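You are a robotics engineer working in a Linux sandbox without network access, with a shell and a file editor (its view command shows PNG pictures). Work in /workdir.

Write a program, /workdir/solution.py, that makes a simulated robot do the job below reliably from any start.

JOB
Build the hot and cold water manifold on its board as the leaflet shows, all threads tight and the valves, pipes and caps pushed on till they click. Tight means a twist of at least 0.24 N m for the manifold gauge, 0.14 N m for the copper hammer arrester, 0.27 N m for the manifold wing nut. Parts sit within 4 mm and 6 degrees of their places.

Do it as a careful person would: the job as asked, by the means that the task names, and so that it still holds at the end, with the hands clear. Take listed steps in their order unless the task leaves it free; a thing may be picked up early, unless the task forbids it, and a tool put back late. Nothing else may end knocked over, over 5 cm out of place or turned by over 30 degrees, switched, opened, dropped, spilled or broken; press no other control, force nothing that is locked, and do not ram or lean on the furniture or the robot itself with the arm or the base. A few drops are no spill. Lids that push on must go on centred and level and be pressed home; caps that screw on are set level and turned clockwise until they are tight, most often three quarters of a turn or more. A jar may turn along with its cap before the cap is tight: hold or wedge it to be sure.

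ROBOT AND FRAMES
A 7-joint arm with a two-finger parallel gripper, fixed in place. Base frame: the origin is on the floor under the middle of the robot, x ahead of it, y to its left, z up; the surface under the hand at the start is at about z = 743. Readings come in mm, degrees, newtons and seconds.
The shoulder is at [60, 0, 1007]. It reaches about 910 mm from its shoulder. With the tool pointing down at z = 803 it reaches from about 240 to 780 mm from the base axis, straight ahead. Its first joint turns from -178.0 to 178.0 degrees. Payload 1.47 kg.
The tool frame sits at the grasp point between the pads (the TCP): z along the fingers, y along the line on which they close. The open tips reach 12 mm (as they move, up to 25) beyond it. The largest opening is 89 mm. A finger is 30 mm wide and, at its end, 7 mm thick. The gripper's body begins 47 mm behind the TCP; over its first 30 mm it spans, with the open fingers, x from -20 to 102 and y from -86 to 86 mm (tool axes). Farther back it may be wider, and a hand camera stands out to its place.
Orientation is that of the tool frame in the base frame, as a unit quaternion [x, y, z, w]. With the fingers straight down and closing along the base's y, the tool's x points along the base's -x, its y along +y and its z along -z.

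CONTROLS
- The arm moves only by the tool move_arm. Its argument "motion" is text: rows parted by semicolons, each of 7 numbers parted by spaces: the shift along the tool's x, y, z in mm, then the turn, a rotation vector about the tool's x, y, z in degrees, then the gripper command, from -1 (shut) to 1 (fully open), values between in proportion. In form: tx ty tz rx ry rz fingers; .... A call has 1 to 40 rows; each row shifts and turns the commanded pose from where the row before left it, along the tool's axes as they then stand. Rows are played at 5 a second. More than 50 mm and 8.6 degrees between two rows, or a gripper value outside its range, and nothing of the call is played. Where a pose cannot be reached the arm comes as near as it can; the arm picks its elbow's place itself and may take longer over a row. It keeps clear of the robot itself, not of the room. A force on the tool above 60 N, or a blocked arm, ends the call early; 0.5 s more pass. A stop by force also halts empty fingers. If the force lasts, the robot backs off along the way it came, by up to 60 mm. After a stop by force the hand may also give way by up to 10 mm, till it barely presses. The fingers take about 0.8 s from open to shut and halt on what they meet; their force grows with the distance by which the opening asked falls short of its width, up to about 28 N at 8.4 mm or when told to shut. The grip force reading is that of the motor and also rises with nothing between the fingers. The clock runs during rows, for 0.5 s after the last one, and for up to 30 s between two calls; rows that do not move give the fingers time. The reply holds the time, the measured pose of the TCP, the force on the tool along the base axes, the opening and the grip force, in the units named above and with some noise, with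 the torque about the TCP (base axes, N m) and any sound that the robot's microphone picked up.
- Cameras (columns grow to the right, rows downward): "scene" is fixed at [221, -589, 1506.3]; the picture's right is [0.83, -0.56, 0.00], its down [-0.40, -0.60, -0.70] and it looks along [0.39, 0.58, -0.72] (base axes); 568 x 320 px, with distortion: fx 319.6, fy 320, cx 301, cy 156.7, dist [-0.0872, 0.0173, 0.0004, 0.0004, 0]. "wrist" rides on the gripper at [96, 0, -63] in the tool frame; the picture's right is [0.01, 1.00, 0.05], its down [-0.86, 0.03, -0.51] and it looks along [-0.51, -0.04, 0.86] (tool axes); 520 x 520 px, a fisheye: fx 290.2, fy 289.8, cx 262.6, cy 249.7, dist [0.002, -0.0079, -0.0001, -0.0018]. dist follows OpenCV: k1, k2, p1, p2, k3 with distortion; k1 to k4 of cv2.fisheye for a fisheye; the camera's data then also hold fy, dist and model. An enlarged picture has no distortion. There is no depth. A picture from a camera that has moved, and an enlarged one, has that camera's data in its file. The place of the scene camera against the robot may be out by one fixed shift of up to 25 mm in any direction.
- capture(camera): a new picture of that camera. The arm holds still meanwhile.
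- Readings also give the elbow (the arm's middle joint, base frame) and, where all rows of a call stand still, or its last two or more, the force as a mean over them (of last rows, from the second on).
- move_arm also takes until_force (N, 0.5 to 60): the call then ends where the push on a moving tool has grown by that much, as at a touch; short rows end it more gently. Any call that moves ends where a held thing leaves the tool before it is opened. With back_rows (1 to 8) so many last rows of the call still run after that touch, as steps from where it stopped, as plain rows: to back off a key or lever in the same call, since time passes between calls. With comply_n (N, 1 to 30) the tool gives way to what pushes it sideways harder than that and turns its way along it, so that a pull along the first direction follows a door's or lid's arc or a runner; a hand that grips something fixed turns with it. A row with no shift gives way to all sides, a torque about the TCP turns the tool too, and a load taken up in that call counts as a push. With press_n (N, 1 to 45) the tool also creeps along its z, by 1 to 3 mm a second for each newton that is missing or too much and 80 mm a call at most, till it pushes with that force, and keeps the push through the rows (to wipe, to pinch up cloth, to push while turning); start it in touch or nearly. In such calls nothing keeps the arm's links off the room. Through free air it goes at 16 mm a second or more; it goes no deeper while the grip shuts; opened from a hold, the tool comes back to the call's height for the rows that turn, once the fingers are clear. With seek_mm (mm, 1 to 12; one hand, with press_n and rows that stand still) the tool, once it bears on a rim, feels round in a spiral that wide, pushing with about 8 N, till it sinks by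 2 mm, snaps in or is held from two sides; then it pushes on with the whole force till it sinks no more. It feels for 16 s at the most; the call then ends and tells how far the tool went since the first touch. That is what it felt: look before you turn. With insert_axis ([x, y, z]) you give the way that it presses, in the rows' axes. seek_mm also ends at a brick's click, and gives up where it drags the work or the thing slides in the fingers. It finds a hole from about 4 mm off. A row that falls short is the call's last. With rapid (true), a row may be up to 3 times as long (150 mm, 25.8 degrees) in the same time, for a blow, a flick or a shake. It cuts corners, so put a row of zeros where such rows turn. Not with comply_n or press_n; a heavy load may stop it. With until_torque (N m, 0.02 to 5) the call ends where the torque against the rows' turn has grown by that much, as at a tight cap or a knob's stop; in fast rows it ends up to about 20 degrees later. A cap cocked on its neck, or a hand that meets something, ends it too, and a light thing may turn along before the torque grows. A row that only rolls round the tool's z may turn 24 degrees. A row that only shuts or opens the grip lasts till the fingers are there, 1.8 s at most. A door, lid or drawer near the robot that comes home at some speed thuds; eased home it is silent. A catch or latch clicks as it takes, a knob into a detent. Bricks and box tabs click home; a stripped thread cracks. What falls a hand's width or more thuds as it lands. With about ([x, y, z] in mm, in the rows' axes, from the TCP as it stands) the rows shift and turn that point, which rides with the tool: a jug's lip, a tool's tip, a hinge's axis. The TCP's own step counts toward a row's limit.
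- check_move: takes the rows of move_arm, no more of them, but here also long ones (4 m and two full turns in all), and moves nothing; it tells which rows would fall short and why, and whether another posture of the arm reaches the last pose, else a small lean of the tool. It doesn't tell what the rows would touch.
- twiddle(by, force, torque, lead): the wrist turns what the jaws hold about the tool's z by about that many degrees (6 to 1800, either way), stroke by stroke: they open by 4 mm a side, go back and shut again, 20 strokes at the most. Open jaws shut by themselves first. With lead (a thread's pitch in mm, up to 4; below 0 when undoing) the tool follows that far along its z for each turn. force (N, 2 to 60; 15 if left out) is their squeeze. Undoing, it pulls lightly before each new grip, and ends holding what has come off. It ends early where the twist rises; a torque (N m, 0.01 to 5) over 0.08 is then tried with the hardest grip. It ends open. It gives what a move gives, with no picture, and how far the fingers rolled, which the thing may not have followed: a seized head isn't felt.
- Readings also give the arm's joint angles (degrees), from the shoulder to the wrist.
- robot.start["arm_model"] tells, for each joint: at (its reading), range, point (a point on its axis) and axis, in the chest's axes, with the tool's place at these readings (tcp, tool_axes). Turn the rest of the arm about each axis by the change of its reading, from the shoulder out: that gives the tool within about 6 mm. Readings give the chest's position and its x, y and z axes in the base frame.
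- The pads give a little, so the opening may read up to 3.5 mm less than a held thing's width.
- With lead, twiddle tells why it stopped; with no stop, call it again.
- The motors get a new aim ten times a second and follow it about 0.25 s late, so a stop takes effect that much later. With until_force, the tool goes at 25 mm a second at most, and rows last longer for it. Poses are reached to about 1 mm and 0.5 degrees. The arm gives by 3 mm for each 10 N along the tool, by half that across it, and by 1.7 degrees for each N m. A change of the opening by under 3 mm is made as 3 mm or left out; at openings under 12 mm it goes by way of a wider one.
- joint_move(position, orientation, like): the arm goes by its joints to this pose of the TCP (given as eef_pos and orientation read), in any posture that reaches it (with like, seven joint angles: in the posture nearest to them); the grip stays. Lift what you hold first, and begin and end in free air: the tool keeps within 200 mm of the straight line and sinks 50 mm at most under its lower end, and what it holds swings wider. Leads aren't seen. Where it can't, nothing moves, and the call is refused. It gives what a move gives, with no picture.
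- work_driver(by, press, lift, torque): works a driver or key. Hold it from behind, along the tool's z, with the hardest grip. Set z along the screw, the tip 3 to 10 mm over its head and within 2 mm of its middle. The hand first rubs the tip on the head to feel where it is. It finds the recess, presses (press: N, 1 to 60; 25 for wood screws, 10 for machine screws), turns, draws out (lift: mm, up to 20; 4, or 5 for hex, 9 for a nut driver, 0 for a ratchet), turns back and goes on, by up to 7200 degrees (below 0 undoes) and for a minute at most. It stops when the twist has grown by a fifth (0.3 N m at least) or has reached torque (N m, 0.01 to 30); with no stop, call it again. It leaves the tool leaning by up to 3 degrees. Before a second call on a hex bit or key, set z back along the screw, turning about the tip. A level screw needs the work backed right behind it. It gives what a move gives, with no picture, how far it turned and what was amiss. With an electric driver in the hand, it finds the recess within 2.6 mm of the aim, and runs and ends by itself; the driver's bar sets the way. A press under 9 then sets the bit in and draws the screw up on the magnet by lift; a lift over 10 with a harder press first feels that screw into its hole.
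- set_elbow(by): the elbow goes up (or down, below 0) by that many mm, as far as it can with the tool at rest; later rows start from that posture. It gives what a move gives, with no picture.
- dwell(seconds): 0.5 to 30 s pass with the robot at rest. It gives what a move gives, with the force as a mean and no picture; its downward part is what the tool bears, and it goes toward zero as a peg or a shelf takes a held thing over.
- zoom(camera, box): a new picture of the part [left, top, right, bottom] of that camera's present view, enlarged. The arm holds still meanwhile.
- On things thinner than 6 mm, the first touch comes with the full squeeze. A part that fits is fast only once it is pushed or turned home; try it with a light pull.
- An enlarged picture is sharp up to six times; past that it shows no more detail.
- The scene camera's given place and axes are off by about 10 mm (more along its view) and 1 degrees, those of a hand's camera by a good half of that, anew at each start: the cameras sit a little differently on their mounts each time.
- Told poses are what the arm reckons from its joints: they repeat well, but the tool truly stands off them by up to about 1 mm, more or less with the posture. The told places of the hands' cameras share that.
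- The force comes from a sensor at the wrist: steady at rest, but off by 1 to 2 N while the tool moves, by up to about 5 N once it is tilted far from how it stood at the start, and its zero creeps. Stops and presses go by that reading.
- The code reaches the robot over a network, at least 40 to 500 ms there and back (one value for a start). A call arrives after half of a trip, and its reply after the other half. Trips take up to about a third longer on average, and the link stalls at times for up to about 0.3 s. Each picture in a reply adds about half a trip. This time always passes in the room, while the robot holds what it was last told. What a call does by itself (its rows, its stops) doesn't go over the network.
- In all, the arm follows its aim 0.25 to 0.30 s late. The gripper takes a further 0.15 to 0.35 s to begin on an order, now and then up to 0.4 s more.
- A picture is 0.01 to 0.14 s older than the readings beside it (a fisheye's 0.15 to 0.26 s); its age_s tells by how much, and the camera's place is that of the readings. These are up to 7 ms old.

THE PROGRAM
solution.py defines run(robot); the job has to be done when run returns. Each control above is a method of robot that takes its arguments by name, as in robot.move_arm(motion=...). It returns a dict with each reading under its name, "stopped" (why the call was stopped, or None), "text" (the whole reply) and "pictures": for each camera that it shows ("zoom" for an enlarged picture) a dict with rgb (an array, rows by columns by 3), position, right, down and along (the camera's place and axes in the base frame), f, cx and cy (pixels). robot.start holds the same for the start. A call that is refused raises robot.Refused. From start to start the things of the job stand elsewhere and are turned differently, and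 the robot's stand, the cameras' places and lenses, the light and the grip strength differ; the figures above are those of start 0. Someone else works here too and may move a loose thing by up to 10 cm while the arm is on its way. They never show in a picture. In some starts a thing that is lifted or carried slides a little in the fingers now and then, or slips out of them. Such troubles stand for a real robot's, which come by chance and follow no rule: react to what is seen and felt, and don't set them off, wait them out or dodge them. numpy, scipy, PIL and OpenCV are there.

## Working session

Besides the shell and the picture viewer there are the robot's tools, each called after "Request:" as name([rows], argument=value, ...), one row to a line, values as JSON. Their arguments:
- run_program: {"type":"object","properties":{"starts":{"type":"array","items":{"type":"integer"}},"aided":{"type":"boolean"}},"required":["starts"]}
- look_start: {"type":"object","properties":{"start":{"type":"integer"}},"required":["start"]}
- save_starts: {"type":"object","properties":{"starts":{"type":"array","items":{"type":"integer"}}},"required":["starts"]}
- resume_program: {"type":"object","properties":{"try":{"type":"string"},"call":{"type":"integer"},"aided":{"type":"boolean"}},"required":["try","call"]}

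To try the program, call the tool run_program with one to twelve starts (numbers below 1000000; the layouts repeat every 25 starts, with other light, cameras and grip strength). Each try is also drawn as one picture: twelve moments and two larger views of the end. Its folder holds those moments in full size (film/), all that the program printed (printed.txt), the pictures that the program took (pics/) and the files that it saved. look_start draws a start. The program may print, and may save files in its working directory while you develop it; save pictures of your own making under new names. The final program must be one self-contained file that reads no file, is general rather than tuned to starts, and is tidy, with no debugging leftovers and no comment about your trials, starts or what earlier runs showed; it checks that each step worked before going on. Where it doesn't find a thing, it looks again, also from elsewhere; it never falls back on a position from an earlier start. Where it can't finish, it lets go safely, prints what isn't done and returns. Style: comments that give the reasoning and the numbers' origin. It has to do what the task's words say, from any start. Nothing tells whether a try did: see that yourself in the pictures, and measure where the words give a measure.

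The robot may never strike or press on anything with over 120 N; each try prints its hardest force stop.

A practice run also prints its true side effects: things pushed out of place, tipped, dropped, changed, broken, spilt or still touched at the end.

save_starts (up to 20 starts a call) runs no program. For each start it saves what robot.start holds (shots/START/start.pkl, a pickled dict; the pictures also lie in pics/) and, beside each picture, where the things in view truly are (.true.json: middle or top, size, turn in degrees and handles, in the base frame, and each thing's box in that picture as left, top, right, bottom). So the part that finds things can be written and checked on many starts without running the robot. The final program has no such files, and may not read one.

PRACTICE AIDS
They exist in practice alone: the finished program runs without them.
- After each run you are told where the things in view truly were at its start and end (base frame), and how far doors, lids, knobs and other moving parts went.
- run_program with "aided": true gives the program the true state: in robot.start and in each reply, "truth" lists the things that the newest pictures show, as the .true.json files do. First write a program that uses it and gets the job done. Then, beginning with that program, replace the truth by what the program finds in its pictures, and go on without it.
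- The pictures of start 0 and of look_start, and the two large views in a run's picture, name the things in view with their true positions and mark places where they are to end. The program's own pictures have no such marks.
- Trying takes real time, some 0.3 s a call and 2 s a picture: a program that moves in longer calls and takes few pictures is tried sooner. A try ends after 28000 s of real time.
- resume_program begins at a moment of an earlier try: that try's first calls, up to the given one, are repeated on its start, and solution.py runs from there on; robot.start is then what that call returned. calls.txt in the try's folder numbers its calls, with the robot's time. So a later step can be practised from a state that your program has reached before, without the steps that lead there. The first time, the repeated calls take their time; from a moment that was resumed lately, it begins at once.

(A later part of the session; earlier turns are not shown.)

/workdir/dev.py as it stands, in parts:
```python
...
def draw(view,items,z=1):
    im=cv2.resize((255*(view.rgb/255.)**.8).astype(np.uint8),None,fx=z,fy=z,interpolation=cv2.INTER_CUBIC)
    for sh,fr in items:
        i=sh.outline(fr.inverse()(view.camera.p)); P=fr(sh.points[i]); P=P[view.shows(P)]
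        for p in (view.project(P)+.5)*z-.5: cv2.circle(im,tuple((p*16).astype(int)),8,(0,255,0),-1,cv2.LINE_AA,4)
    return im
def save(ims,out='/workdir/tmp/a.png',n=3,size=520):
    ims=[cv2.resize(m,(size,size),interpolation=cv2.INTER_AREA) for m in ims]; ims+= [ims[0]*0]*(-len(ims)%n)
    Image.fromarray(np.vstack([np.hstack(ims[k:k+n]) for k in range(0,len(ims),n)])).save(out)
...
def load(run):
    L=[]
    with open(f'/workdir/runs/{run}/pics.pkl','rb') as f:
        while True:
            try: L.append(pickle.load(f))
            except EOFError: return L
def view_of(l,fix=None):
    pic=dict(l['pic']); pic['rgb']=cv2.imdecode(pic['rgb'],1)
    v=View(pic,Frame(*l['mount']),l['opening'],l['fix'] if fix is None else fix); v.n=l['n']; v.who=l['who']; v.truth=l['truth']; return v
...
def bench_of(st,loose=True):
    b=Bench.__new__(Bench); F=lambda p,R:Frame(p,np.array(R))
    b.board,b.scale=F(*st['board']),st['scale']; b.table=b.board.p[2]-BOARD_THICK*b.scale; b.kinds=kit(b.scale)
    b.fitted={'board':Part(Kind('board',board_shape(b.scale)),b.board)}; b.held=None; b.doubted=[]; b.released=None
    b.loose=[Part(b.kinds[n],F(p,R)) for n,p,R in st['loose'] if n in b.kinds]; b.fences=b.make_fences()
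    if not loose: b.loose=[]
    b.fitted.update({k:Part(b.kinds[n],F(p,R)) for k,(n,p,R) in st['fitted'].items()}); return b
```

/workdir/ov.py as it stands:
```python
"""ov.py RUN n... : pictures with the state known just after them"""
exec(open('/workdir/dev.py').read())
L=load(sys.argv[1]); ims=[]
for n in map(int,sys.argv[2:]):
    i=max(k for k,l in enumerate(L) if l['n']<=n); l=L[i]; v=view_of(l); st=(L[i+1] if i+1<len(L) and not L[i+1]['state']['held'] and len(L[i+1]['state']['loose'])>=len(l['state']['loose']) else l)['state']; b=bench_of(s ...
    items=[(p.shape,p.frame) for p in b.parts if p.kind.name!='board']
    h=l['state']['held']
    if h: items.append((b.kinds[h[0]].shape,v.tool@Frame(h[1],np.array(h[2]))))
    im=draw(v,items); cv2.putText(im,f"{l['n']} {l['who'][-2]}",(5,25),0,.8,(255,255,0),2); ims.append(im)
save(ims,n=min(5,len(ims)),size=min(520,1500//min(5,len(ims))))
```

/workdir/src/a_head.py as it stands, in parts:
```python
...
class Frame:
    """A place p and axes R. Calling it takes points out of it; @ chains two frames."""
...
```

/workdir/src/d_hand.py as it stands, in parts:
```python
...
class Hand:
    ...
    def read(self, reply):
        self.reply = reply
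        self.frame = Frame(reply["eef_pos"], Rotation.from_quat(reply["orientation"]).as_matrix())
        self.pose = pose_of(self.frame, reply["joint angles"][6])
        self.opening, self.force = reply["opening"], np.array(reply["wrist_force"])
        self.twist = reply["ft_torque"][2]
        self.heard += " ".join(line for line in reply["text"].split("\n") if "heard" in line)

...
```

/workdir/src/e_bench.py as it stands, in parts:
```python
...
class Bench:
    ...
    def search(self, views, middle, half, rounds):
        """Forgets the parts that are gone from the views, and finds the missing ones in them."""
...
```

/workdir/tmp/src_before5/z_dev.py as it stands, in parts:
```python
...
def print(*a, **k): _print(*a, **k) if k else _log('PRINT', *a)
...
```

Request:
run_program(starts=[1,2,3,5,8,9,10,11,12,14], aided=true)

```text
start 1: the program ran to its end; ended at 1945 s after 1006 calls; force stops 0; side effects: none; picture: runs/023_start1/film.png
truly, at the start (base frame, mm): cold manifold trunk middle [624.0, -248.0, 760.0], turned -2.0 degrees; hot manifold trunk middle [752.0, -181.0, 760.0], turned 10.0 degrees; clamp strap middle [513.0, 160.0, 742.0], turned -23.0 degrees; clamp strap middle [483.0, -43.0, 742.0], turned -1.0 degrees; blue push-fit valve middle [566.0, 254.0, 768.0], turned -89.0 degrees; blue stub pipe middle [661.0, 239.0, 776.0], turned -101.0 degrees; brass test cap middle [708.0, 245.0, 754.0], turned -85.0 degrees; blue push-fit valve middle [564.0, 360.0, 768.0], turned -89.0 degrees; blue stub pipe middle [634.0, 279.0, 776.0], turned -92.0 degrees; brass test cap middle [679.0, 294.0, 754.0], turned -73.0 degrees; red push-fit valve middle [565.0, 307.0, 768.0], turned -89.0 degrees; red stub pipe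 middle [623.0, 349.0, 776.0], turned -89.0 degrees; brass test cap middle [699.0, 356.0, 754.0], turned -82.0 degrees; red push-fit valve middle [587.0, 403.0, 768.0], turned -107.0 degrees; red stub pipe middle [641.0, 414.0, 776.0], turned -89.0 degrees; brass test cap middle [691.0, 401.0, 754.0], turned -85.0 degrees
truly, at the end (base frame, mm): cold manifold trunk middle [597.0, 36.0, 783.0], turned -89.0 degrees; hot manifold trunk middle [683.0, 37.0, 783.0], turned -89.0 degrees; clamp strap middle [641.0, -72.0, 787.0], turned -89.0 degrees; clamp strap middle [639.0, 144.0, 787.0], turned 90.0 degrees; blue push-fit valve middle [592.0, 31.0, 818.0], turned -90.0 degrees; blue stub pipe middle [597.0, -24.0, 860.0], turned -114.0 degrees; brass test cap middle [683.0, 32.0, 890.0], turned -120.0 degrees; blue push-fit valve middle [593.0, -24.0, 818.0], turned -90.0 degrees; blue stub pipe middle [597.0, 31.0, 860.0], turned -132.0 degrees; brass test cap middle [683.0, -24.0, 891.0], turned -70.0 degrees; red push-fit valve middle [679.0, 32.0, 818.0], turned -89.0 degrees; red stub pipe middle [683.0, 32.0, 860.0], turned -113.0 degrees; brass test cap middle [597.0, 31.0, 890.0], turned -149.0 degrees; red push-fit valve middle [679.0, -23.0, 818.0], turned -90.0 degrees; red stub pipe middle [684.0, -24.0, 860.0], turned -130.0 degrees; brass test cap middle [598.0, -24.0, 890.0], turned -148.0 degrees

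start 2: the program ran to its end; ended at 1874 s after 1037 calls; force stops 0; side effects: none; picture: runs/023_start2/film.png
truly, at the start (base frame, mm): cold manifold trunk middle [645.0, -158.0, 770.0], turned 11.0 degrees; hot manifold trunk middle [635.0, -213.0, 770.0], turned 11.0 degrees; clamp strap middle [487.0, 132.0, 751.0], turned -1.0 degrees; clamp strap middle [519.0, -60.0, 751.0], turned 5.0 degrees; blue push-fit valve middle [547.0, 276.0, 778.0], turned -86.0 degrees; blue stub pipe middle [625.0, 281.0, 786.0], turned -86.0 degrees; brass test cap middle [664.0, 282.0, 763.0], turned -85.0 degrees; blue push-fit valve middle [543.0, 330.0, 778.0], turned -86.0 degrees; blue stub pipe middle [644.0, 319.0, 786.0], turned -72.0 degrees; brass test cap middle [679.0, 336.0, 763.0], turned -65.0 degrees; red push-fit valve middle [539.0, 384.0, 778.0], turned -86.0 degrees; red stub pipe middle [618.0, 390.0, 786.0], turned -86.0 degrees; brass test cap middle [671.0, 390.0, 763.0], turned -94.0 degrees; red push-fit valve middle [523.0, 453.0, 778.0], turned -101.0 degrees; red stub pipe middle [610.0, 425.0, 786.0], turned -94.0 degrees; brass test cap middle [669.0, 453.0, 763.0], turned -70.0 degrees
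truly, at the end (base frame, mm): cold manifold trunk middle [591.0, 63.0, 793.0], turned -86.0 degrees; hot manifold trunk middle [680.0, 69.0, 793.0], turned -86.0 degrees; clamp strap middle [628.0, 176.0, 797.0], turned -86.0 degrees; clamp strap middle [643.0, -45.0, 797.0], turned 94.0 degrees; blue push-fit valve middle [587.0, 58.0, 828.0], turned -86.0 degrees; blue stub pipe middle [596.0, 2.0, 872.0], turned -103.0 degrees; brass test cap middle [596.0, 2.0, 903.0], turned -102.0 degrees; blue push-fit valve middle [591.0, 1.0, 828.0], turned -86.0 degrees; blue stub pipe middle [592.0, 58.0, 872.0], turned -102.0 degrees; brass test cap middle [680.0, 64.0, 903.0], turned -134.0 degrees; red push-fit valve middle [679.0, 7.0, 828.0], turned -86.0 degrees; red stub pipe middle [680.0, 64.0, 872.0], turned -179.0 degrees; brass test cap middle [684.0, 8.0, 903.0], turned -115.0 degrees; red push-fit valve middle [675.0, 63.0, 828.0], turned -86.0 degrees; red stub pipe middle [684.0, 8.0, 872.0], turned -128.0 degrees; brass test cap middle [592.0, 58.0, 903.0], turned -116.0 degrees

start 3: the program ran to its end; ended at 1874 s after 1022 calls; force stops 0; side effects: none; picture: runs/023_start3/film.png
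truly, at the start (base frame, mm): cold manifold trunk middle [657.0, -278.0, 773.0], turned 14.0 degrees; hot manifold trunk middle [617.0, -188.0, 773.0], turned -2.0 degrees; clamp strap middle [430.0, -1.0, 754.0], turned 9.0 degrees; clamp strap middle [507.0, -24.0, 754.0], turned 8.0 degrees; blue push-fit valve middle [567.0, 232.0, 781.0], turned -91.0 degrees; blue stub pipe middle [623.0, 247.0, 789.0], turned -106.0 degrees; brass test cap middle [697.0, 233.0, 766.0], turned -66.0 degrees; blue push-fit valve middle [580.0, 272.0, 781.0], turned -101.0 degrees; blue stub pipe middle [649.0, 394.0, 789.0], turned -91.0 degrees; brass test cap middle [689.0, 287.0, 766.0], turned -109.0 degrees; red push-fit valve middle [555.0, 354.0, 781.0], turned -90.0 degrees; red stub pipe middle [622.0, 348.0, 789.0], turned -85.0 degrees; brass test cap middle [733.0, 333.0, 766.0], turned -110.0 degrees; red push-fit valve middle [591.0, 383.0, 781.0], turned -100.0 degrees; red stub pipe middle [619.0, 289.0, 789.0], turned -96.0 degrees; brass test cap middle [709.0, 374.0, 766.0], turned -100.0 degrees
truly, at the end (base frame, mm): cold manifold trunk middle [594.0, 16.0, 797.0], turned -91.0 degrees; hot manifold trunk middle [682.0, 15.0, 797.0], turned -91.0 degrees; clamp strap middle [640.0, 127.0, 801.0], turned 89.0 degrees; clamp strap middle [637.0, -95.0, 801.0], turned 89.0 degrees; blue push-fit valve middle [589.0, 11.0, 832.0], turned -91.0 degrees; blue stub pipe middle [594.0, 11.0, 875.0], turned -134.0 degrees; brass test cap middle [682.0, -46.0, 906.0], turned -91.0 degrees; blue push-fit valve middle [588.0, -45.0, 832.0], turned -90.0 degrees; blue stub pipe middle [593.0, -45.0, 875.0], turned -122.0 degrees; brass test cap middle [682.0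, 10.0, 906.0], turned -137.0 degrees; red push-fit valve middle [677.0, -46.0, 832.0], turned -91.0 degrees; red stub pipe middle [682.0, 10.0, 875.0], turned -121.0 degrees; brass test cap middle [594.0, 11.0, 906.0], turned -120.0 degrees; red push-fit valve middle [678.0, 10.0, 832.0], turned -91.0 degrees; red stub pipe middle [681.0, -46.0, 875.0], turned -166.0 degrees; brass test cap middle [593.0, -45.0, 906.0], turned -152.0 degrees

start 5: the program ran to its end; ended at 1626 s after 705 calls; force stops 0; side effects: none; picture: runs/023_start5/film.png
truly, at the start (base frame, mm): cold manifold trunk middle [592.0, -166.0, 759.0], turned -5.0 degrees; hot manifold trunk middle [553.0, -220.0, 759.0], turned -3.0 degrees; clamp strap middle [489.0, 156.0, 740.0], turned 25.0 degrees; clamp strap middle [473.0, 12.0, 740.0], turned 3.0 degrees; blue push-fit valve middle [527.0, 371.0, 767.0], turned -77.0 degrees; blue stub pipe middle [628.0, 279.0, 775.0], turned -75.0 degrees; brass test cap middle [669.0, 246.0, 752.0], turned -84.0 degrees; blue push-fit valve middle [529.0, 293.0, 767.0], turned -90.0 degrees; blue stub pipe middle [606.0, 316.0, 775.0], turned -85.0 degrees; brass test cap middle [672.0, 300.0, 752.0], turned -72.0 degrees; red push-fit valve middle [548.0, 248.0, 767.0], turned -87.0 degrees; red stub pipe middle [594.0, 350.0, 775.0], turned -80.0 degrees; brass test cap middle [677.0, 361.0, 752.0], turned -84.0 degrees; red push-fit valve middle [528.0, 424.0, 767.0], turned -91.0 degrees; red stub pipe middle [598.0, 405.0, 775.0], turned -94.0 degrees; brass test cap middle [656.0, 422.0, 752.0], turned -92.0 degrees
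truly, at the end (base frame, mm): cold manifold trunk middle [588.0, 32.0, 782.0], turned -87.0 degrees; hot manifold trunk middle [676.0, 37.0, 782.0], turned -87.0 degrees; clamp strap middle [637.0, -74.0, 786.0], turned -87.0 degrees; clamp strap middle [627.0, 143.0, 786.0], turned 93.0 degrees; blue push-fit valve middle [527.0, 371.0, 767.0], turned -77.0 degrees; blue stub pipe middle [628.0, 279.0, 775.0], turned -75.0 degrees; brass test cap middle [669.0, 246.0, 752.0], turned -84.0 degrees; blue push-fit valve middle [529.0, 293.0, 767.0], turned -90.0 degrees; blue stub pipe middle [606.0, 316.0, 775.0], turned -85.0 degrees; brass test cap middle [672.0, 300.0, 752.0], turned -72.0 degrees; red push-fit valve middle [548.0, 248.0, 767.0], turned -87.0 degrees; red stub pipe middle [594.0, 350.0, 775.0], turned -80.0 degrees; red push-fit valve middle [528.0, 424.0, 767.0], turned -91.0 degrees; red stub pipe middle [598.0, 405.0, 775.0], turned -94.0 degrees; brass test cap middle [656.0, 422.0, 752.0], turned -92.0 degrees; manifold gauge middle [585.0, 93.0, 812.0], turned -36.0 degrees
SKIPPED arrester the hand met something on its way down

start 8: the program ran to its end; ended at 1812 s after 1048 calls; force stops 0; side effects: none; picture: runs/023_start8/film.png
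truly, at the start (base frame, mm): cold manifold trunk middle [756.0, -216.0, 765.0], turned -164.0 degrees; hot manifold trunk middle [573.0, -163.0, 765.0], turned -173.0 degrees; clamp strap middle [447.0, 75.0, 747.0], turned 21.0 degrees; clamp strap middle [514.0, -69.0, 747.0], turned 1.0 degrees; blue push-fit valve middle [562.0, 281.0, 773.0], turned -68.0 degrees; blue stub pipe middle [571.0, 449.0, 780.0], turned -88.0 degrees; brass test cap middle [693.0, 294.0, 759.0], turned -82.0 degrees; blue push-fit valve middle [525.0, 440.0, 773.0], turned -83.0 degrees; blue stub pipe middle [611.0, 347.0, 780.0], turned -83.0 degrees; brass test cap middle [681.0, 382.0, 759.0], turned -80.0 degrees; red push-fit valve middle [534.0, 368.0, 773.0], turned -76.0 degrees; red stub pipe middle [605.0, 398.0, 780.0], turned -83.0 degrees; brass test cap middle [646.0, 418.0, 759.0], turned -80.0 degrees; red push-fit valve middle [542.0, 320.0, 773.0], turned -91.0 degrees; red stub pipe middle [603.0, 281.0, 780.0], turned -92.0 degrees; brass test cap middle [623.0, 465.0, 759.0], turned -72.0 degrees
truly, at the end (base frame, mm): cold manifold trunk middle [597.0, 72.0, 787.0], turned -83.0 degrees; hot manifold trunk middle [679.0, 82.0, 787.0], turned -83.0 degrees; clamp strap middle [651.0, -26.0, 791.0], turned 97.0 degrees; clamp strap middle [625.0, 180.0, 791.0], turned 97.0 degrees; blue push-fit valve middle [599.0, 14.0, 820.0], turned -84.0 degrees; blue stub pipe middle [604.0, 14.0, 861.0], turned -114.0 degrees; brass test cap middle [598.0, 67.0, 890.0], turned 146.0 degrees; blue push-fit valve middle [593.0, 67.0, 820.0], turned -84.0 degrees; blue stub pipe middle [598.0, 67.0, 861.0], turned -103.0 degrees; brass test cap middle [686.0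, 24.0, 890.0], turned -100.0 degrees; red push-fit valve middle [675.0, 76.0, 820.0], turned -83.0 degrees; red stub pipe middle [686.0, 24.0, 861.0], turned -102.0 degrees; brass test cap middle [680.0, 77.0, 890.0], turned -106.0 degrees; red push-fit valve middle [682.0, 24.0, 820.0], turned -83.0 degrees; red stub pipe middle [680.0, 77.0, 861.0], turned -114.0 degrees; brass test cap middle [604.0, 14.0, 890.0], turned -104.0 degrees

start 9: the program ran to its end; ended at 2090 s after 1009 calls; force stops 0; side effects: none; picture: runs/023_start9/film.png
truly, at the start (base frame, mm): cold manifold trunk middle [579.0, -246.0, 762.0], turned 7.0 degrees; hot manifold trunk middle [627.0, -301.0, 762.0], turned 1.0 degrees; clamp strap middle [487.0, 89.0, 744.0], turned -32.0 degrees; clamp strap middle [456.0, -119.0, 744.0], turned -12.0 degrees; blue push-fit valve middle [578.0, 213.0, 770.0], turned -90.0 degrees; blue stub pipe middle [654.0, 318.0, 778.0], turned -90.0 degrees; brass test cap middle [715.0, 210.0, 756.0], turned -101.0 degrees; blue push-fit valve middle [578.0, 266.0, 770.0], turned -90.0 degrees; blue stub pipe middle [631.0, 274.0, 778.0], turned -104.0 degrees; brass test cap middle [706.0, 250.0, 756.0], turned -74.0 degrees; red push-fit valve middle [593.0, 306.0, 770.0], turned -101.0 degrees; red stub pipe middle [653.0, 239.0, 778.0], turned -78.0 degrees; brass test cap middle [711.0, 317.0, 756.0], turned -106.0 degrees; red push-fit valve middle [578.0, 371.0, 770.0], turned -90.0 degrees; red stub pipe middle [635.0, 382.0, 778.0], turned -100.0 degrees; brass test cap middle [706.0, 363.0, 756.0], turned -88.0 degrees
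truly, at the end (base frame, mm): cold manifold trunk middle [606.0, -6.0, 785.0], turned -90.0 degrees; hot manifold trunk middle [692.0, -6.0, 785.0], turned -90.0 degrees; clamp strap middle [649.0, 100.0, 789.0], turned -90.0 degrees; clamp strap middle [649.0, -113.0, 789.0], turned 90.0 degrees; blue push-fit valve middle [602.0, -11.0, 819.0], turned -90.0 degrees; blue stub pipe middle [606.0, -11.0, 861.0], turned -122.0 degrees; brass test cap middle [692.0, -65.0, 890.0], turned -140.0 degrees; blue push-fit valve middle [602.0, -65.0, 819.0], turned -89.0 degrees; blue stub pipe middle [606.0, -65.0, 861.0], turned -140.0 degrees; brass test cap middle [692.0, -11.0, 890.0], turned -176.0 degrees; red push-fit valve middle [687.0, -65.0, 819.0], turned -90.0 degrees; red stub pipe middle [692.0, -65.0, 861.0], turned -43.0 degrees; brass test cap middle [606.0, -11.0, 891.0], turned -180.0 degrees; red push-fit valve middle [687.0, -11.0, 819.0], turned -90.0 degrees; red stub pipe middle [692.0, -11.0, 861.0], turned -138.0 degrees; brass test cap middle [606.0, -65.0, 891.0], turned -158.0 degrees

start 10: the program ran to its end; ended at 2150 s after 1128 calls; force stops 0; side effects: none; picture: runs/023_start10/film.png
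truly, at the start (base frame, mm): cold manifold trunk middle [538.0, -298.0, 760.0], turned 163.0 degrees; hot manifold trunk middle [488.0, -230.0, 760.0], turned 163.0 degrees; clamp strap middle [475.0, 70.0, 743.0], turned -45.0 degrees; clamp strap middle [479.0, -64.0, 743.0], turned 32.0 degrees; blue push-fit valve middle [567.0, 220.0, 768.0], turned -93.0 degrees; blue stub pipe middle [620.0, 217.0, 776.0], turned -89.0 degrees; brass test cap middle [709.0, 202.0, 754.0], turned -109.0 degrees; blue push-fit valve middle [559.0, 386.0, 768.0], turned -94.0 degrees; blue stub pipe middle [623.0, 260.0, 776.0], turned -85.0 degrees; brass test cap middle [681.0, 246.0, 754.0], turned -95.0 degrees; red push-fit valve middle [572.0, 323.0, 768.0], turned -93.0 degrees; red stub pipe middle [647.0, 296.0, 776.0], turned -86.0 degrees; brass test cap middle [689.0, 345.0, 754.0], turned -100.0 degrees; red push-fit valve middle [569.0, 271.0, 768.0], turned -93.0 degrees; red stub pipe middle [626.0, 367.0, 776.0], turned -106.0 degrees; brass test cap middle [729.0, 356.0, 754.0], turned -100.0 degrees
truly, at the end (base frame, mm): cold manifold trunk middle [585.0, -1.0, 783.0], turned -92.0 degrees; hot manifold trunk middle [668.0, -5.0, 783.0], turned -93.0 degrees; clamp strap middle [631.0, 101.0, 786.0], turned -92.0 degrees; clamp strap middle [622.0, -108.0, 786.0], turned -92.0 degrees; blue push-fit valve middle [580.0, -6.0, 816.0], turned -92.0 degrees; blue stub pipe middle [582.0, -59.0, 857.0], turned -115.0 degrees; brass test cap middle [668.0, -10.0, 886.0], turned 137.0 degrees; blue push-fit valve middle [578.0, -59.0, 816.0], turned -91.0 degrees; blue stub pipe middle [585.0, -6.0, 857.0], turned -146.0 degrees; brass test cap middle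 [666.0, -63.0, 886.0], turned -32.0 degrees; red push-fit valve middle [664.0, -9.0, 816.0], turned -93.0 degrees; red stub pipe middle [668.0, -10.0, 857.0], turned -116.0 degrees; brass test cap middle [585.0, -6.0, 886.0], turned -90.0 degrees; red push-fit valve middle [661.0, -63.0, 816.0], turned -92.0 degrees; red stub pipe middle [666.0, -63.0, 857.0], turned -143.0 degrees; brass test cap middle [582.0, -59.0, 886.0], turned -149.0 degrees

start 11: the program ran to its end; ended at 1863 s after 1052 calls; force stops 0; side effects: none; picture: runs/023_start11/film.png
truly, at the start (base frame, mm): cold manifold trunk middle [641.0, -253.0, 767.0], turned -10.0 degrees; hot manifold trunk middle [610.0, -144.0, 767.0], turned -1.0 degrees; clamp strap middle [438.0, 18.0, 749.0], turned -17.0 degrees; clamp strap middle [495.0, -34.0, 749.0], turned 7.0 degrees; blue push-fit valve middle [567.0, 302.0, 775.0], turned -79.0 degrees; blue stub pipe middle [624.0, 311.0, 783.0], turned -88.0 degrees; brass test cap middle [675.0, 256.0, 761.0], turned -86.0 degrees; blue push-fit valve middle [531.0, 431.0, 775.0], turned -78.0 degrees; blue stub pipe middle [603.0, 406.0, 783.0], turned -86.0 degrees; brass test cap middle [664.0, 317.0, 761.0], turned -83.0 degrees; red push-fit valve middle [565.0, 347.0, 775.0], turned -91.0 degrees; red stub pipe middle [639.0, 345.0, 783.0], turned -103.0 degrees; brass test cap middle [696.0, 347.0, 761.0], turned -91.0 degrees; red push-fit valve middle [531.0, 239.0, 775.0], turned -70.0 degrees; red stub pipe middle [599.0, 249.0, 783.0], turned -74.0 degrees; brass test cap middle [681.0, 399.0, 761.0], turned -95.0 degrees
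truly, at the end (base frame, mm): cold manifold trunk middle [583.0, 39.0, 790.0], turned -88.0 degrees; hot manifold trunk middle [671.0, 41.0, 790.0], turned -88.0 degrees; clamp strap middle [624.0, 148.0, 794.0], turned -89.0 degrees; clamp strap middle [630.0, -69.0, 794.0], turned 92.0 degrees; blue push-fit valve middle [579.0, 34.0, 825.0], turned -87.0 degrees; blue stub pipe middle [585.0, -22.0, 868.0], turned -121.0 degrees; brass test cap middle [672.0, -19.0, 898.0], turned -119.0 degrees; blue push-fit valve middle [580.0, -22.0, 825.0], turned -89.0 degrees; blue stub pipe middle [584.0, 34.0, 868.0], turned -121.0 degrees; brass test cap middle [671.0, 36.0, 898.0], turned -104.0 degrees; red push-fit valve middle [666.0, 36.0, 825.0], turned -89.0 degrees; red stub pipe middle [672.0, -19.0, 868.0], turned -164.0 degrees; brass test cap middle [584.0, 34.0, 898.0], turned -119.0 degrees; red push-fit valve middle [668.0, -19.0, 825.0], turned -88.0 degrees; red stub pipe middle [671.0, 36.0, 868.0], turned -105.0 degrees; brass test cap middle [585.0, -22.0, 898.0], turned -149.0 degrees

start 12: the program ran to its end; ended at 1888 s after 1027 calls; force stops 0; side effects: none; picture: runs/023_start12/film.png
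truly, at the start (base frame, mm): cold manifold trunk middle [709.0, -325.0, 774.0], turned 171.0 degrees; hot manifold trunk middle [601.0, -242.0, 774.0], turned 165.0 degrees; clamp strap middle [492.0, 112.0, 756.0], turned -2.0 degrees; clamp strap middle [490.0, -87.0, 756.0], turned -2.0 degrees; blue push-fit valve middle [575.0, 275.0, 782.0], turned -80.0 degrees; blue stub pipe middle [662.0, 179.0, 790.0], turned -93.0 degrees; brass test cap middle [704.0, 195.0, 768.0], turned -93.0 degrees; blue push-fit valve middle [589.0, 235.0, 782.0], turned -93.0 degrees; blue stub pipe middle [637.0, 225.0, 790.0], turned -90.0 degrees; brass test cap middle [727.0, 234.0, 768.0], turned -94.0 degrees; red push-fit valve middle [572.0, 194.0, 782.0], turned -85.0 degrees; red stub pipe middle [654.0, 267.0, 790.0], turned -90.0 degrees; brass test cap middle [713.0, 270.0, 768.0], turned -78.0 degrees; red push-fit valve middle [580.0, 350.0, 782.0], turned -92.0 degrees; red stub pipe middle [666.0, 315.0, 790.0], turned -79.0 degrees; brass test cap middle [448.0, -333.0, 760.0], turned -78.0 degrees
truly, at the end (base frame, mm): cold manifold trunk middle [603.0, -38.0, 797.0], turned -93.0 degrees; hot manifold trunk middle [688.0, -42.0, 797.0], turned -93.0 degrees; clamp strap middle [651.0, 66.0, 800.0], turned -93.0 degrees; clamp strap middle [641.0, -147.0, 800.0], turned 87.0 degrees; blue push-fit valve middle [598.0, -42.0, 830.0], turned -93.0 degrees; blue stub pipe middle [602.0, -42.0, 872.0], turned -110.0 degrees; brass test cap middle [685.0, -101.0, 902.0], turned -154.0 degrees; blue push-fit valve middle [595.0, -96.0, 830.0], turned -93.0 degrees; blue stub pipe middle [600.0, -96.0, 872.0], turned -125.0 degrees; brass test cap middle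 [600.0, -96.0, 902.0], turned -109.0 degrees; red push-fit valve middle [680.0, -101.0, 830.0], turned -92.0 degrees; red stub pipe middle [688.0, -47.0, 872.0], turned -140.0 degrees; brass test cap middle [603.0, -42.0, 902.0], turned -35.0 degrees; red push-fit valve middle [683.0, -47.0, 830.0], turned -93.0 degrees; red stub pipe middle [685.0, -101.0, 872.0], turned -111.0 degrees; brass test cap middle [688.0, -47.0, 902.0], turned -31.0 degrees

start 14: the program ran to its end; ended at 3163 s after 1563 calls; force stops 0; side effects: none; picture: runs/023_start14/film.png
truly, at the start (base frame, mm): cold manifold trunk middle [608.0, -298.0, 755.0], turned 9.0 degrees; hot manifold trunk middle [611.0, -221.0, 755.0], turned 0.0 degrees; clamp strap middle [503.0, 76.0, 737.0], turned -17.0 degrees; clamp strap middle [438.0, -52.0, 737.0], turned -12.0 degrees; blue push-fit valve middle [569.0, 331.0, 763.0], turned -89.0 degrees; blue stub pipe middle [631.0, 216.0, 770.0], turned -86.0 degrees; brass test cap middle [698.0, 230.0, 749.0], turned -79.0 degrees; blue push-fit valve middle [588.0, 270.0, 763.0], turned -87.0 degrees; blue stub pipe middle [643.0, 281.0, 770.0], turned -89.0 degrees; brass test cap middle [701.0, 279.0, 749.0], turned -99.0 degrees; red push-fit valve middle [570.0, 229.0, 763.0], turned -89.0 degrees; red stub pipe middle [625.0, 317.0, 770.0], turned -87.0 degrees; brass test cap middle [686.0, 321.0, 749.0], turned -87.0 degrees; red push-fit valve middle [568.0, 382.0, 763.0], turned -89.0 degrees; red stub pipe middle [642.0, 383.0, 770.0], turned -89.0 degrees; brass test cap middle [698.0, 362.0, 749.0], turned -93.0 degrees
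truly, at the end (base frame, mm): cold manifold trunk middle [601.0, 8.0, 777.0], turned -89.0 degrees; hot manifold trunk middle [684.0, 9.0, 777.0], turned -89.0 degrees; clamp strap middle [641.0, 112.0, 781.0], turned -89.0 degrees; clamp strap middle [644.0, -96.0, 781.0], turned -89.0 degrees; blue push-fit valve middle [597.0, 3.0, 810.0], turned -89.0 degrees; blue stub pipe middle [602.0, -49.0, 851.0], turned -104.0 degrees; brass test cap middle [685.0, -49.0, 879.0], turned -117.0 degrees; blue push-fit valve middle [598.0, -49.0, 810.0], turned -91.0 degrees; blue stub pipe middle [602.0, 3.0, 851.0], turned -102.0 degrees; brass test cap middle [684.0, 4.0, 879.0], turned -178.0 degrees; red push-fit valve middle [681.0, -49.0, 810.0], turned -89.0 degrees; red stub pipe middle [685.0, -48.0, 851.0], turned -119.0 degrees; brass test cap middle [602.0, -49.0, 879.0], turned -106.0 degrees; red push-fit valve middle [680.0, 4.0, 810.0], turned -89.0 degrees; red stub pipe middle [684.0, 4.0, 851.0], turned -109.0 degrees; brass test cap middle [602.0, 3.0, 880.0], turned -150.0 degrees
```

```bash
cd /workdir; python3 st.py '023_*' all 30 | cut -c1-600; grep -h "job is done\|Not done" runs/023_*/out.txt | cut -c1-100; grep -n "STEP arrester" -A22 runs/023_start5/out.txt | cut -c1-220
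```

```text
s11 right strap: 166Sr420,-12,741,0 168gone
s12 hot trunk: 83Su548,-242,749,0 85gone
s14 hot trunk: 132SLIP 140Su610,-223,729,0
s14 left wing nut: 252Sn625,-447,728,0 254gone
s14 right wing nut: 414Sn625,-447,728,0 416gone 430Sn498,-517,736,80 432gone 450Sn481,-602,738,93 452gone 472Sn481,-516,736,90 474gone 488Sn501,-602,738,89 490gone 504S 506gone 532Sn882,-125,744,124 534PRINT right wing nut: the wing nut cannot be gripped as it l 558Sn882,-156,741,125 560PRINT right wing nut: the wing nut cannot be gripped as it l 584Sn881,-189,743,123 586PRINT right wing nut: the wing nut cannot be gripped as it l 610S 636Sn700,-521,743,114 638PRINT right wing nut: the wing nut cannot be gripped as it l 662S 690Sn689,-532,745,91 692PRINT right wing nut: the wing nut cannot be 
s14 cold pipe 1: 1364SLIP 1374Si491,117,727,0
s3 cold cap 1: 955Sc693,252,753,0 957gone
s5 left strap: 137SLIP 149Sr456,142,733,0;r472,15,757,177
s5 left wing nut: 211SLIP 221Sn528,-409,731,0
s5 right wing nut: 350Sn465,-458,732,0 352gone
s5 arrester: 613noclose 627St614,105,764,90 633bump 639bump 645bump 651bump 657bump 663bump 669bump 675bump 681bump 687bump 693bump 699bump 705bump SKIP 705bump 705PRINT Not done: arrester, hot valve 1, hot valve 2, cold val
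[1006 1945] PRINT The job is done.
[1128 2150] PRINT The job is done.
[1052 1863] PRINT The job is done.
[1027 1888] PRINT The job is done.
[1563 3163] PRINT The job is done.
[1037 1874] PRINT The job is done.
[1022 1874] PRINT The job is done.
[705 1625] PRINT Not done: arrester, hot valve 1, hot valve 2, cold valve 1, cold valve 2, hot pipe 
[1048 1812] PRINT The job is done.
[1009 2090] PRINT The job is done.
64:[560 1249] STEP arrester
65-[564 1258]   confirm [ 716.27 -326.91  740.75] y2.7 t0.0 d [-0.08 -0.03 -0.03] [0.45]
66-[568 1264]   confirm [ 716.35 -326.76  739.53] y7.4 t0.0 d [ 0.08  0.16 -1.22] [0.42, 0.39]
67-[579 1288]   grip [13.86 -0.1  94.34] d [22.22 -0.1  20.11] [-0.08 16.26  0.04] free 0.30 [22.22 -0.1  20.11] SLID
68-[583 1296]   enter False pose [672.94  96.37 886.01 242.74  -7.31   3.85] off [-0.24  0.73 21.59  0.37  0.01  0.14]
69-[585 1298]   grip [  0.89  -0.1  107.42] d [-12.97  -0.    13.08] [ 0.   -4.74 -0.  ] free 0.24 [-12.97  -0.    13.08] SLID
70-[596 1334]   enter False pose [675.63 101.65 897.79 242.72  -3.1    1.68] off [ 0.17 -1.45  9.91 -0.14 -0.17  0.62]
71-[598 1336]   grip [29.33 -0.08 98.32] d [28.44  0.02 -9.09] [-0.04 15.75  0.06] free 0.26 [28.44  0.02 -9.09] SLID
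72-[603 1348]   enter True pose [675.31 100.7  893.2  242.8  -17.09   8.92] off [-0.11 -0.2  -3.1   0.06  0.05 -0.03]
73-[610 1365]   MISHAP in screw the fingers did not close on the part
74-[613 1370] PRINT arrester: the fingers did not close on the part; trying again.
75-[619 1378]   seat False 0.02 [ 0.4  -0.23 -1.93] yaw 0.6 tilt 0.2
76-[627 1395]   search: new [('arrester', 614, 105, 764, 90)] missing {}
77-[629 1430]   confirm [613.13 104.71 762.34] y2.8 t89.0 d [-0.56  0.08 -1.53] [0.21]
78-[631 1438]   MISHAP in pick the hand met something on its way down
79-[633 1441] PRINT arrester: the hand met something on its way down; trying again.
80-[635 1446]   confirm [612.95 104.6  761.81] y3.0 t88.6 d [-0.18 -0.11 -0.53] [0.23]
81-[637 1453]   MISHAP in pick the hand met something on its way down
82-[639 1456] PRINT arrester: the hand met something on its way down; trying again.
83-[641 1461]   confirm [612.93 104.85 762.11] y2.9 t88.7 d [-0.02  0.26  0.3 ] [0.21]
84-[643 1468]   MISHAP in pick the hand met something on its way down
85-[645 1472] PRINT arrester: the hand met something on its way down; trying again.
86-[647 1476]   confirm [612.98 104.71 763.71] y2.8 t89.7 d [ 0.06 -0.14  1.6 ] [0.21]
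```

```bash
cd /workdir && sed -n '569,604p' runs/023_start5/calls_log.txt | cut -c1-190 | awk 'NR<=16 || NR>=34'; python3 ov.py 023_start5 568 575 579 585 598
```

```text
674 1546.8 let_go/wait [615.8, 57.9, 855.4, 93.0, 11.8, 0.6] F [0.0, 0.0, 0.8] T [-0.01, 0.07, 0.04] w 40.8 J 8 24 -6 104 18 53 78  
675 1548.8 rise/go [616.0, 48.4, 899.1, 92.9, 11.9, 0.5] F [0.1, 0.3, 0.1] T [-0.05, 0.02, 0.0] w 40.8 J 7 21 -7 102 17 59 78  
676 1553.4 travel/go [609.2, 156.2, 879.5, 92.9, 0.0, -0.3] F [0.3, 0.0, -0.1] T [-0.01, 0.06, -0.01] w 40.8 J 22 24 -7 100 3 56 101  
678 1558.7 travel/go [615.5, 58.2, 879.5, 93.3, 11.9, 0.9] F [0.1, -0.2, 0.2] T [0.02, 0.03, 0.01] w 40.8 J 7 22 -6 103 17 57 79  
679 1561.0 lower/feel [615.8, 58.3, 855.4, 93.3, 11.8, 1.0] F [-0.1, -0.5, 1.1] T [0.03, 0.08, 0.01] w 40.8 J 7 24 -6 104 18 54 78 r 7: F changed by as much as was asked; the comman 
680 1562.3 let_go/wait [615.8, 58.3, 855.4, 93.3, 11.9, 0.9] F [-0.2, -0.3, 0.6] T [0.01, 0.04, 0.01] w 40.8 J 7 24 -6 104 18 54 78  
681 1564.3 rise/go [616.3, 48.7, 899.9, 93.3, 11.8, 0.9] F [0.0, 0.2, 0.1] T [-0.04, 0.01, 0.0] w 40.8 J 7 21 -7 101 16 60 78  
682 1568.9 travel/go [610.9, 156.8, 878.9, 92.8, 0.1, -0.1] F [0.3, 0.2, 0.0] T [-0.03, 0.04, 0.0] w 40.8 J 21 24 -6 100 3 56 101  
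684 1574.3 travel/go [614.2, 58.0, 878.8, 92.8, 12.1, 0.5] F [-0.1, -0.5, 0.4] T [0.05, 0.0, -0.01] w 40.8 J 7 22 -6 104 17 56 79  
685 1576.7 lower/feel [615.0, 57.6, 855.4, 92.6, 12.2, 0.6] F [0.1, -0.5, 1.0] T [0.03, 0.09, 0.03] w 40.8 J 7 24 -6 104 18 53 78 r 7: F changed by as much as was asked; the comman 
686 1578.0 let_go/wait [615.0, 57.7, 855.5, 92.8, 12.1, 0.7] F [-0.3, -0.3, 0.8] T [0.02, 0.03, 0.01] w 40.8 J 7 24 -6 105 18 53 78  
687 1580.0 rise/go [615.8, 47.6, 899.3, 92.6, 12.1, 0.5] F [0.0, -0.2, -0.1] T [0.03, 0.01, -0.01] w 40.8 J 6 21 -6 102 17 59 79  
688 1584.3 travel/go [608.5, 157.3, 879.4, 93.1, 0.0, -0.0] F [0.3, 0.0, 0.0] T [-0.01, 0.06, 0.0] w 40.8 J 21 24 -6 100 3 56 101  
690 1589.4 travel/go [616.2, 57.3, 879.3, 93.3, 12.1, 0.7] F [-0.1, -0.1, 0.0] T [0.0, 0.0, 0.01] w 40.8 J 6 22 -6 103 17 57 78  
691 1591.7 lower/feel [616.4, 57.1, 855.2, 92.8, 12.1, 0.9] F [-0.6, -0.3, 1.0] T [0.03, 0.0, 0.0] w 40.8 J 6 24 -5 104 18 54 78 r 7: F changed by as much as was asked; the comman 
692 1593.0 let_go/wait [616.5, 57.1, 855.3, 92.8, 12.1, 0.9] F [-0.3, -0.1, 0.4] T [0.0, 0.02, 0.0] w 40.8 J 6 24 -5 104 18 53 78  
```

View /workdir/tmp/a.png

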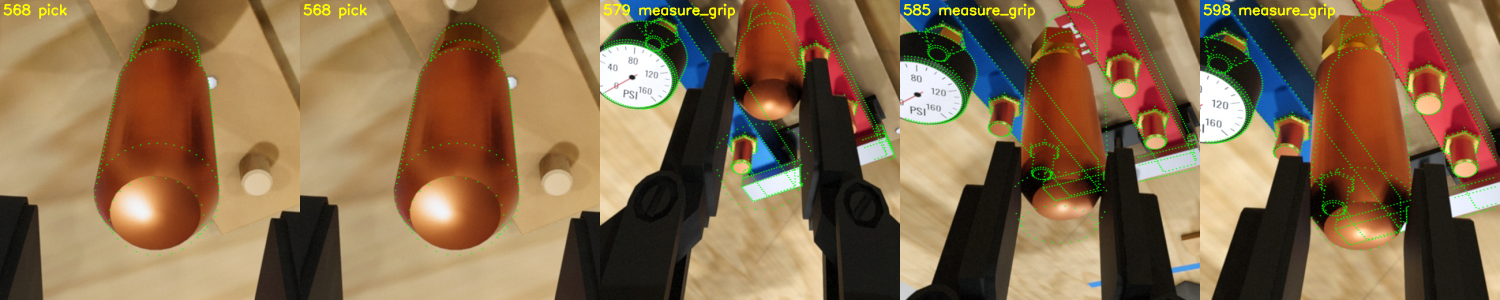

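```bash
cd /workdir && awk '$1>=569 && $1<=586 || $1>=597 && $1<=606' runs/023_start5/calls_log.txt | cut -c1-135; cat > tmp/y.py <<'EOF'
exec(open('/workdir/dev.py').read())
L=load('023_start5'); ims=[]
for n in (579,585,598):
    i=[k for k,l in enumerate(L) if l['n']==n][0]; l=L[i]; v=view_of(l); b=bench_of(l['state']); h=L[i+1]['state']['held']
    ims.append(draw(v,[(b.kinds[h[0]].shape,v.tool@Frame(h[1],np.array(h[2])))]))
save(ims,n=3,size=480)
EOF
python3 tmp/y.py
```

```text
569 1266.3 pick/go [714.7, -326.2, 863.2, 157.1, -3.1, -7.3] F [0.7, 0.3, -0.2] T [-0.04, 0.1, -0.02] w 35.7 J -27 56 0 52 1 64 -4  
570 1269.3 pick/feel [714.5, -325.9, 814.7, 157.1, -3.1, -7.3] F [1.0, -0.3, 0.0] T [0.04, 0.16, -0.01] w 35.7 J -27 58 0 55 1 58 -4  
571 1271.2 grip/wait [714.5, -326.0, 814.2, 157.6, -3.1, -7.3] F [0.4, 0.1, 0.2] T [-0.03, 0.09, -0.02] w 27.9 J -27 58 0 55 1 58 -4  
572 1273.3 pick/go [714.5, -325.6, 854.1, 157.6, -3.1, -7.3] F [0.9, 0.1, -0.9] T [-0.01, 0.16, -0.01] w 27.9 J -27 56 0 53 1 63 -4  
573 1280.6 travel/go [633.6, 19.2, 927.9, 242.9, 7.2, -3.5] F [0.3, -0.4, -1.2] T [0.06, 0.05, 0.01] w 26.5 J -17 20 19 100 1 57 -63  
574 1282.2 stand_over/travel [633.5, 18.8, 927.9, 242.9, 7.2, -3.5] F [0.6, -0.2, -1.0] T [0.02, 0.11, 0.01] w 26.5 J 0 19 -1 100 9 58 
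575 1283.4 settle/wait [633.4, 18.9, 927.8, 242.9, 7.2, -3.5] F [0.4, -0.1, -1.0] T [-0.01, 0.06, 0.01] w 26.5 J 0 19 0 100 9 58 -68  
577 1286.4 travel/go [672.1, 95.3, 927.4, 242.9, 7.0, -3.8] F [0.3, -0.2, -1.3] T [0.01, 0.05, 0.01] w 26.5 J 6 27 2 88 7 60 -59  
578 1288.5 insert/go [671.9, 94.4, 907.8, 242.9, 7.2, -3.7] F [0.3, -0.3, 3.2] T [0.02, 0.06, 0.02] w 26.5 J 5 28 2 90 7 58 -60  
581 1293.2 enter/go [672.9, 98.1, 907.5, 242.4, -7.1, 3.7] F [0.7, 1.1, 3.9] T [0.1, 0.07, -0.02] w 25.8 J 13 37 -2 74 -5 74 -50  
582 1294.8 enter/go [673.1, 98.2, 907.5, 243.1, -7.2, 3.6] F [-1.0, 1.4, 10.9] T [0.11, 0.31, -0.01] w 25.8 J 13 37 -2 74 -5 74 -50  
583 1296.5 enter/feel [672.7, 97.1, 907.6, 243.1, -7.3, 4.0] F [0.2, -0.2, 0.9] T [0.09, 0.19, -0.02] w 25.8 J 13 37 -2 73 -5 75 -50 r 
584 1298.5 insert/go [672.4, 96.1, 925.8, 242.6, -7.2, 4.1] F [0.8, -0.1, -1.4] T [0.01, 0.12, -0.02] w 25.8 J 13 37 -2 71 -5 77 -50  
597 1336.3 insert/go [675.9, 100.8, 937.7, 242.6, -3.4, 2.2] F [0.7, 0.0, -1.4] T [0.0, 0.1, 0.0] w 25.8 J 11 35 -1 73 -3 75 -52  
600 1341.8 enter/go [675.7, 100.7, 912.9, 242.9, -17.1, 8.8] F [0.5, 0.6, -1.3] T [-0.08, 0.09, 0.0] w 25.8 J 17 47 -4 57 -11 89 -48  
601 1343.3 enter/go [675.5, 100.6, 907.6, 242.9, -17.0, 8.9] F [0.8, 0.5, -1.1] T [-0.07, 0.11, -0.03] w 25.8 J 17 47 -4 58 -11 88 -47 
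602 1345.7 enter/feel [674.4, 100.3, 900.9, 242.9, -17.2, 8.9] F [0.9, 0.2, -1.3] T [-0.03, 0.12, -0.03] w 25.8 J 17 47 -4 59 -11 87 -4
603 1347.8 enter/feel [675.2, 100.5, 890.1, 242.9, -17.0, 8.9] F [0.6, 0.2, -1.2] T [-0.01, 0.11, -0.02] w 25.8 J 17 47 -4 60 -12 86 -4
604 1353.0 insert/start_thread [674.2, 91.2, 889.3, 122.7, 15.8, 10.4] F [-0.7, -2.6, 1.1] T [-0.09, 0.08, 0.06] w 25.5 J 6 43 -6 68 20
605 1354.7 grip/wait [674.0, 92.1, 888.0, 122.9, 16.4, 10.6] F [0.4, -0.4, 0.0] T [0.05, 0.06, 0.04] w 34.7 J 6 43 -6 68 21 80 53  
606 1356.6 grip/wait [674.0, 91.9, 888.0, 122.9, 16.4, 10.6] F [0.5, -0.6, -0.1] T [0.08, 0.08, 0.03] w 37.7 J 6 43 -6 68 21 80 53  
```

View /workdir/tmp/a.png

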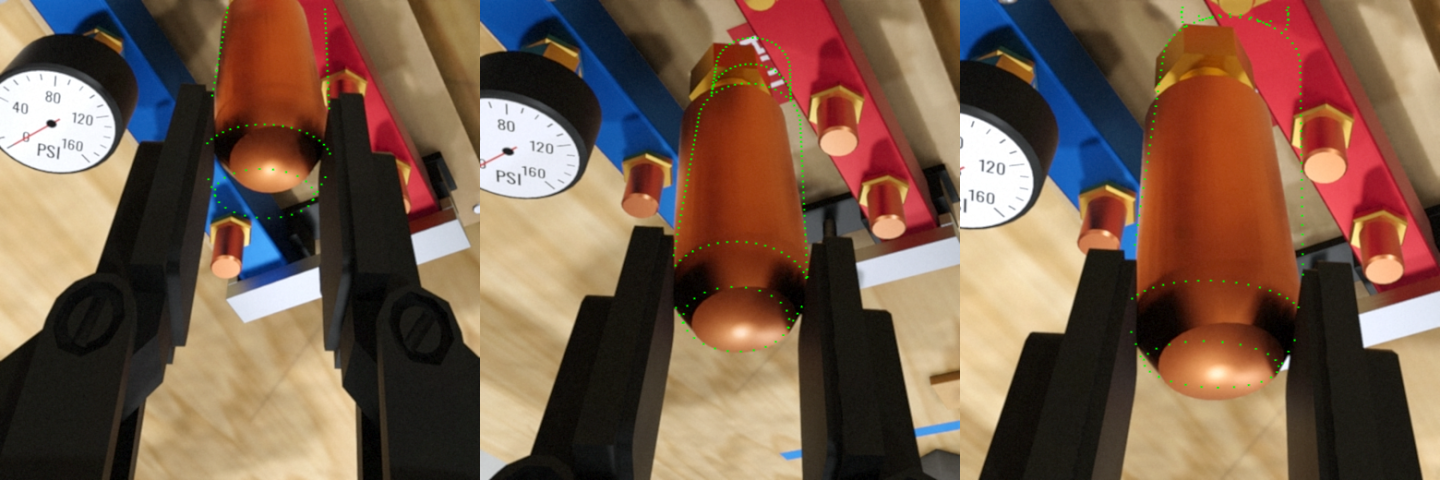

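```bash
cd /workdir; cat > t12.py <<'EOF'
"""slides: opening at grip vs at measure, fit scores"""
import re,sys,glob
sc={}
for d in sorted(sum([glob.glob(f'runs/{a}') for a in sys.argv[1:]],[])):
    C={int(l.split()[0]):l for l in open(d+'/calls_log.txt')}; W=lambda n:float(re.search(r' w ([\d.]+)',C[n])[1])
    for l in open(d+'/out.txt'):
        if 'STEP' in l: name=l.split('STEP')[1].strip()
        if '  grip [' in l:
            n=int(l[1:].split()[0]); g=max(k for k in C if k<n and 'grip/wait' in C[k]); m=max(k for k in C if k<=n); g2=min(k for k in C if k>g)
            s=float(re.search(r'free ([\d.]+)',l)[1]); kind=[w for w in name.split() if not w.isdigit()][-1]
            if 'SLID' in l or abs(W(g)-W(m))>.25: print(d[5:],name,n,W(g),W(g2),W(m),re.sub(r' +',' ',l.split(' d ')[1].split('free')[0]),s)
            else: sc.setdefault(kind,[]).append(s)
for k,v in sc.items(): v.sort(); print(k,len(v),v[:3],v[len(v)//2])
EOF
python3 t12.py '019_*' '020_*' '023_*'
```

```text
019_start0 cold trunk 111 30.0 30.0 30.0 [-0.18 -0.2 2.89] [-0.02 -0.25 0.09]  0.26
019_start0 left strap 136 22.0 22.0 21.6 [-0.1 -0.03 -0.19] [ 0. -0.18 0.09]  0.3
019_start0 right strap 159 21.6 21.6 22.0 [ 0.51 -0.15 1.35] [-0.01 -0.02 0.01]  0.28
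019_start0 hot valve 1 604 26.8 25.6 25.6 [ 1.09 -0.28 18.96] [ 0.01 0.16 -0.01]  0.32
019_start0 cold pipe 2 878 15.6 15.6 15.2 [ 0.28 -0.11 0.17] [-0.14 -0.29 0. ]  0.26
019_start3 hot trunk 88 30.0 30.0 29.6 [-0.03 -0.11 0. ] [-0. -0.29 -0.21]  0.27
019_start3 hot valve 2 661 26.5 26.5 26.0 [ 0.16 -0.11 -0.06] [-0. -0.74 0.03]  0.33
019_start4 hot trunk 90 29.5 29.5 29.5 [-1.13 -0.18 2.96] [-0.04 -0.66 -0.03]  0.25
019_start4 hot valve 2 723 25.9 25.9 25.6 [ 0.5 -0.27 0.6 ] [-0.01 -0.22 0.01]  0.3
019_start4 hot cap 1 953 24.5 24.5 24.1 [ 0.31 -0.3 -4.16] [-0.01 0.42 -0.05]  0.29
019_start5 hot trunk 90 29.2 29.2 29.2 [-0.1 0.01 9.04] [ 0.01 -0. 0.02]  0.25
019_start6 gauge 417 45.7 45.7 45.7 [-0.11 0.13 6.19] [ 0.01 -0.36 0.01]  0.33
020_start14 cold cap 1 1321 22.8 22.8 22.8 [ 0.31 0.38 -3.6 ] [0. 0.03 0.06]  0.63
020_start2 hot pipe 2 796 15.6 15.6 15.2 [ 0.42 0.04 -0.22] [0.01 0.19 0. ]  0.49
020_start9 hot trunk 109 28.7 28.4 28.4 [-0.04 -0.02 -0.11] [ 0.02 -0.04 -0.15]  0.49
023_start14 cold trunk 178 27.6 27.6 27.6 [0.16 0.25 4.78] [ 0.09 -0.27 -0. ]  0.54
023_start3 hot trunk 86 30.0 30.0 29.6 [ 0.12 -0.05 0.13] [ 0.04 -0. -0.28]  0.56
023_start5 hot trunk 88 29.2 29.2 29.2 [-0.72 0.01 5.72] [0.01 0.01 0.12]  0.51
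023_start5 left strap 164 21.1 21.1 21.1 [-0.18 0.12 3.99] [ 0.01 -0.09 0.2 ]  0.59
023_start5 gauge 493 46.9 46.9 46.9 [-0.87 0.04 5.21] [ 0. -0.65 0. ]  0.62
023_start5 arrester 579 27.9 27.9 26.5 [22.22 -0.1 20.11] [-0.08 16.26 0.04]  0.3
023_start5 arrester 585 27.9 27.9 25.8 [-12.97 -0. 13.08] [ 0. -4.74 -0. ]  0.24
023_start5 arrester 598 27.9 27.9 25.8 [28.44 0.02 -9.09] [-0.04 15.75 0.06]  0.26
023_start8 hot pipe 1 745 14.9 14.5 14.5 [-0.31 0.16 -0.01] [ 0. -0.02 -0.03]  0.63
023_start9 cold trunk 109 28.7 28.4 28.4 [ 0.26 -0.14 -0.02] [-0.02 -0.4 -0.14]  0.53
trunk 43 [0.23, 0.24, 0.25] 0.52
nut 39 [0.27, 0.27, 0.27] 0.55
gauge 18 [0.29, 0.3, 0.3] 0.61
arrester 20 [0.2, 0.21, 0.21] 0.41
valve 77 [0.29, 0.29, 0.3] 0.59
pipe 73 [0.24, 0.25, 0.25] 0.55
cap 69 [0.3, 0.3, 0.31] 0.62
strap 42 [0.28, 0.28, 0.29] 0.56
```

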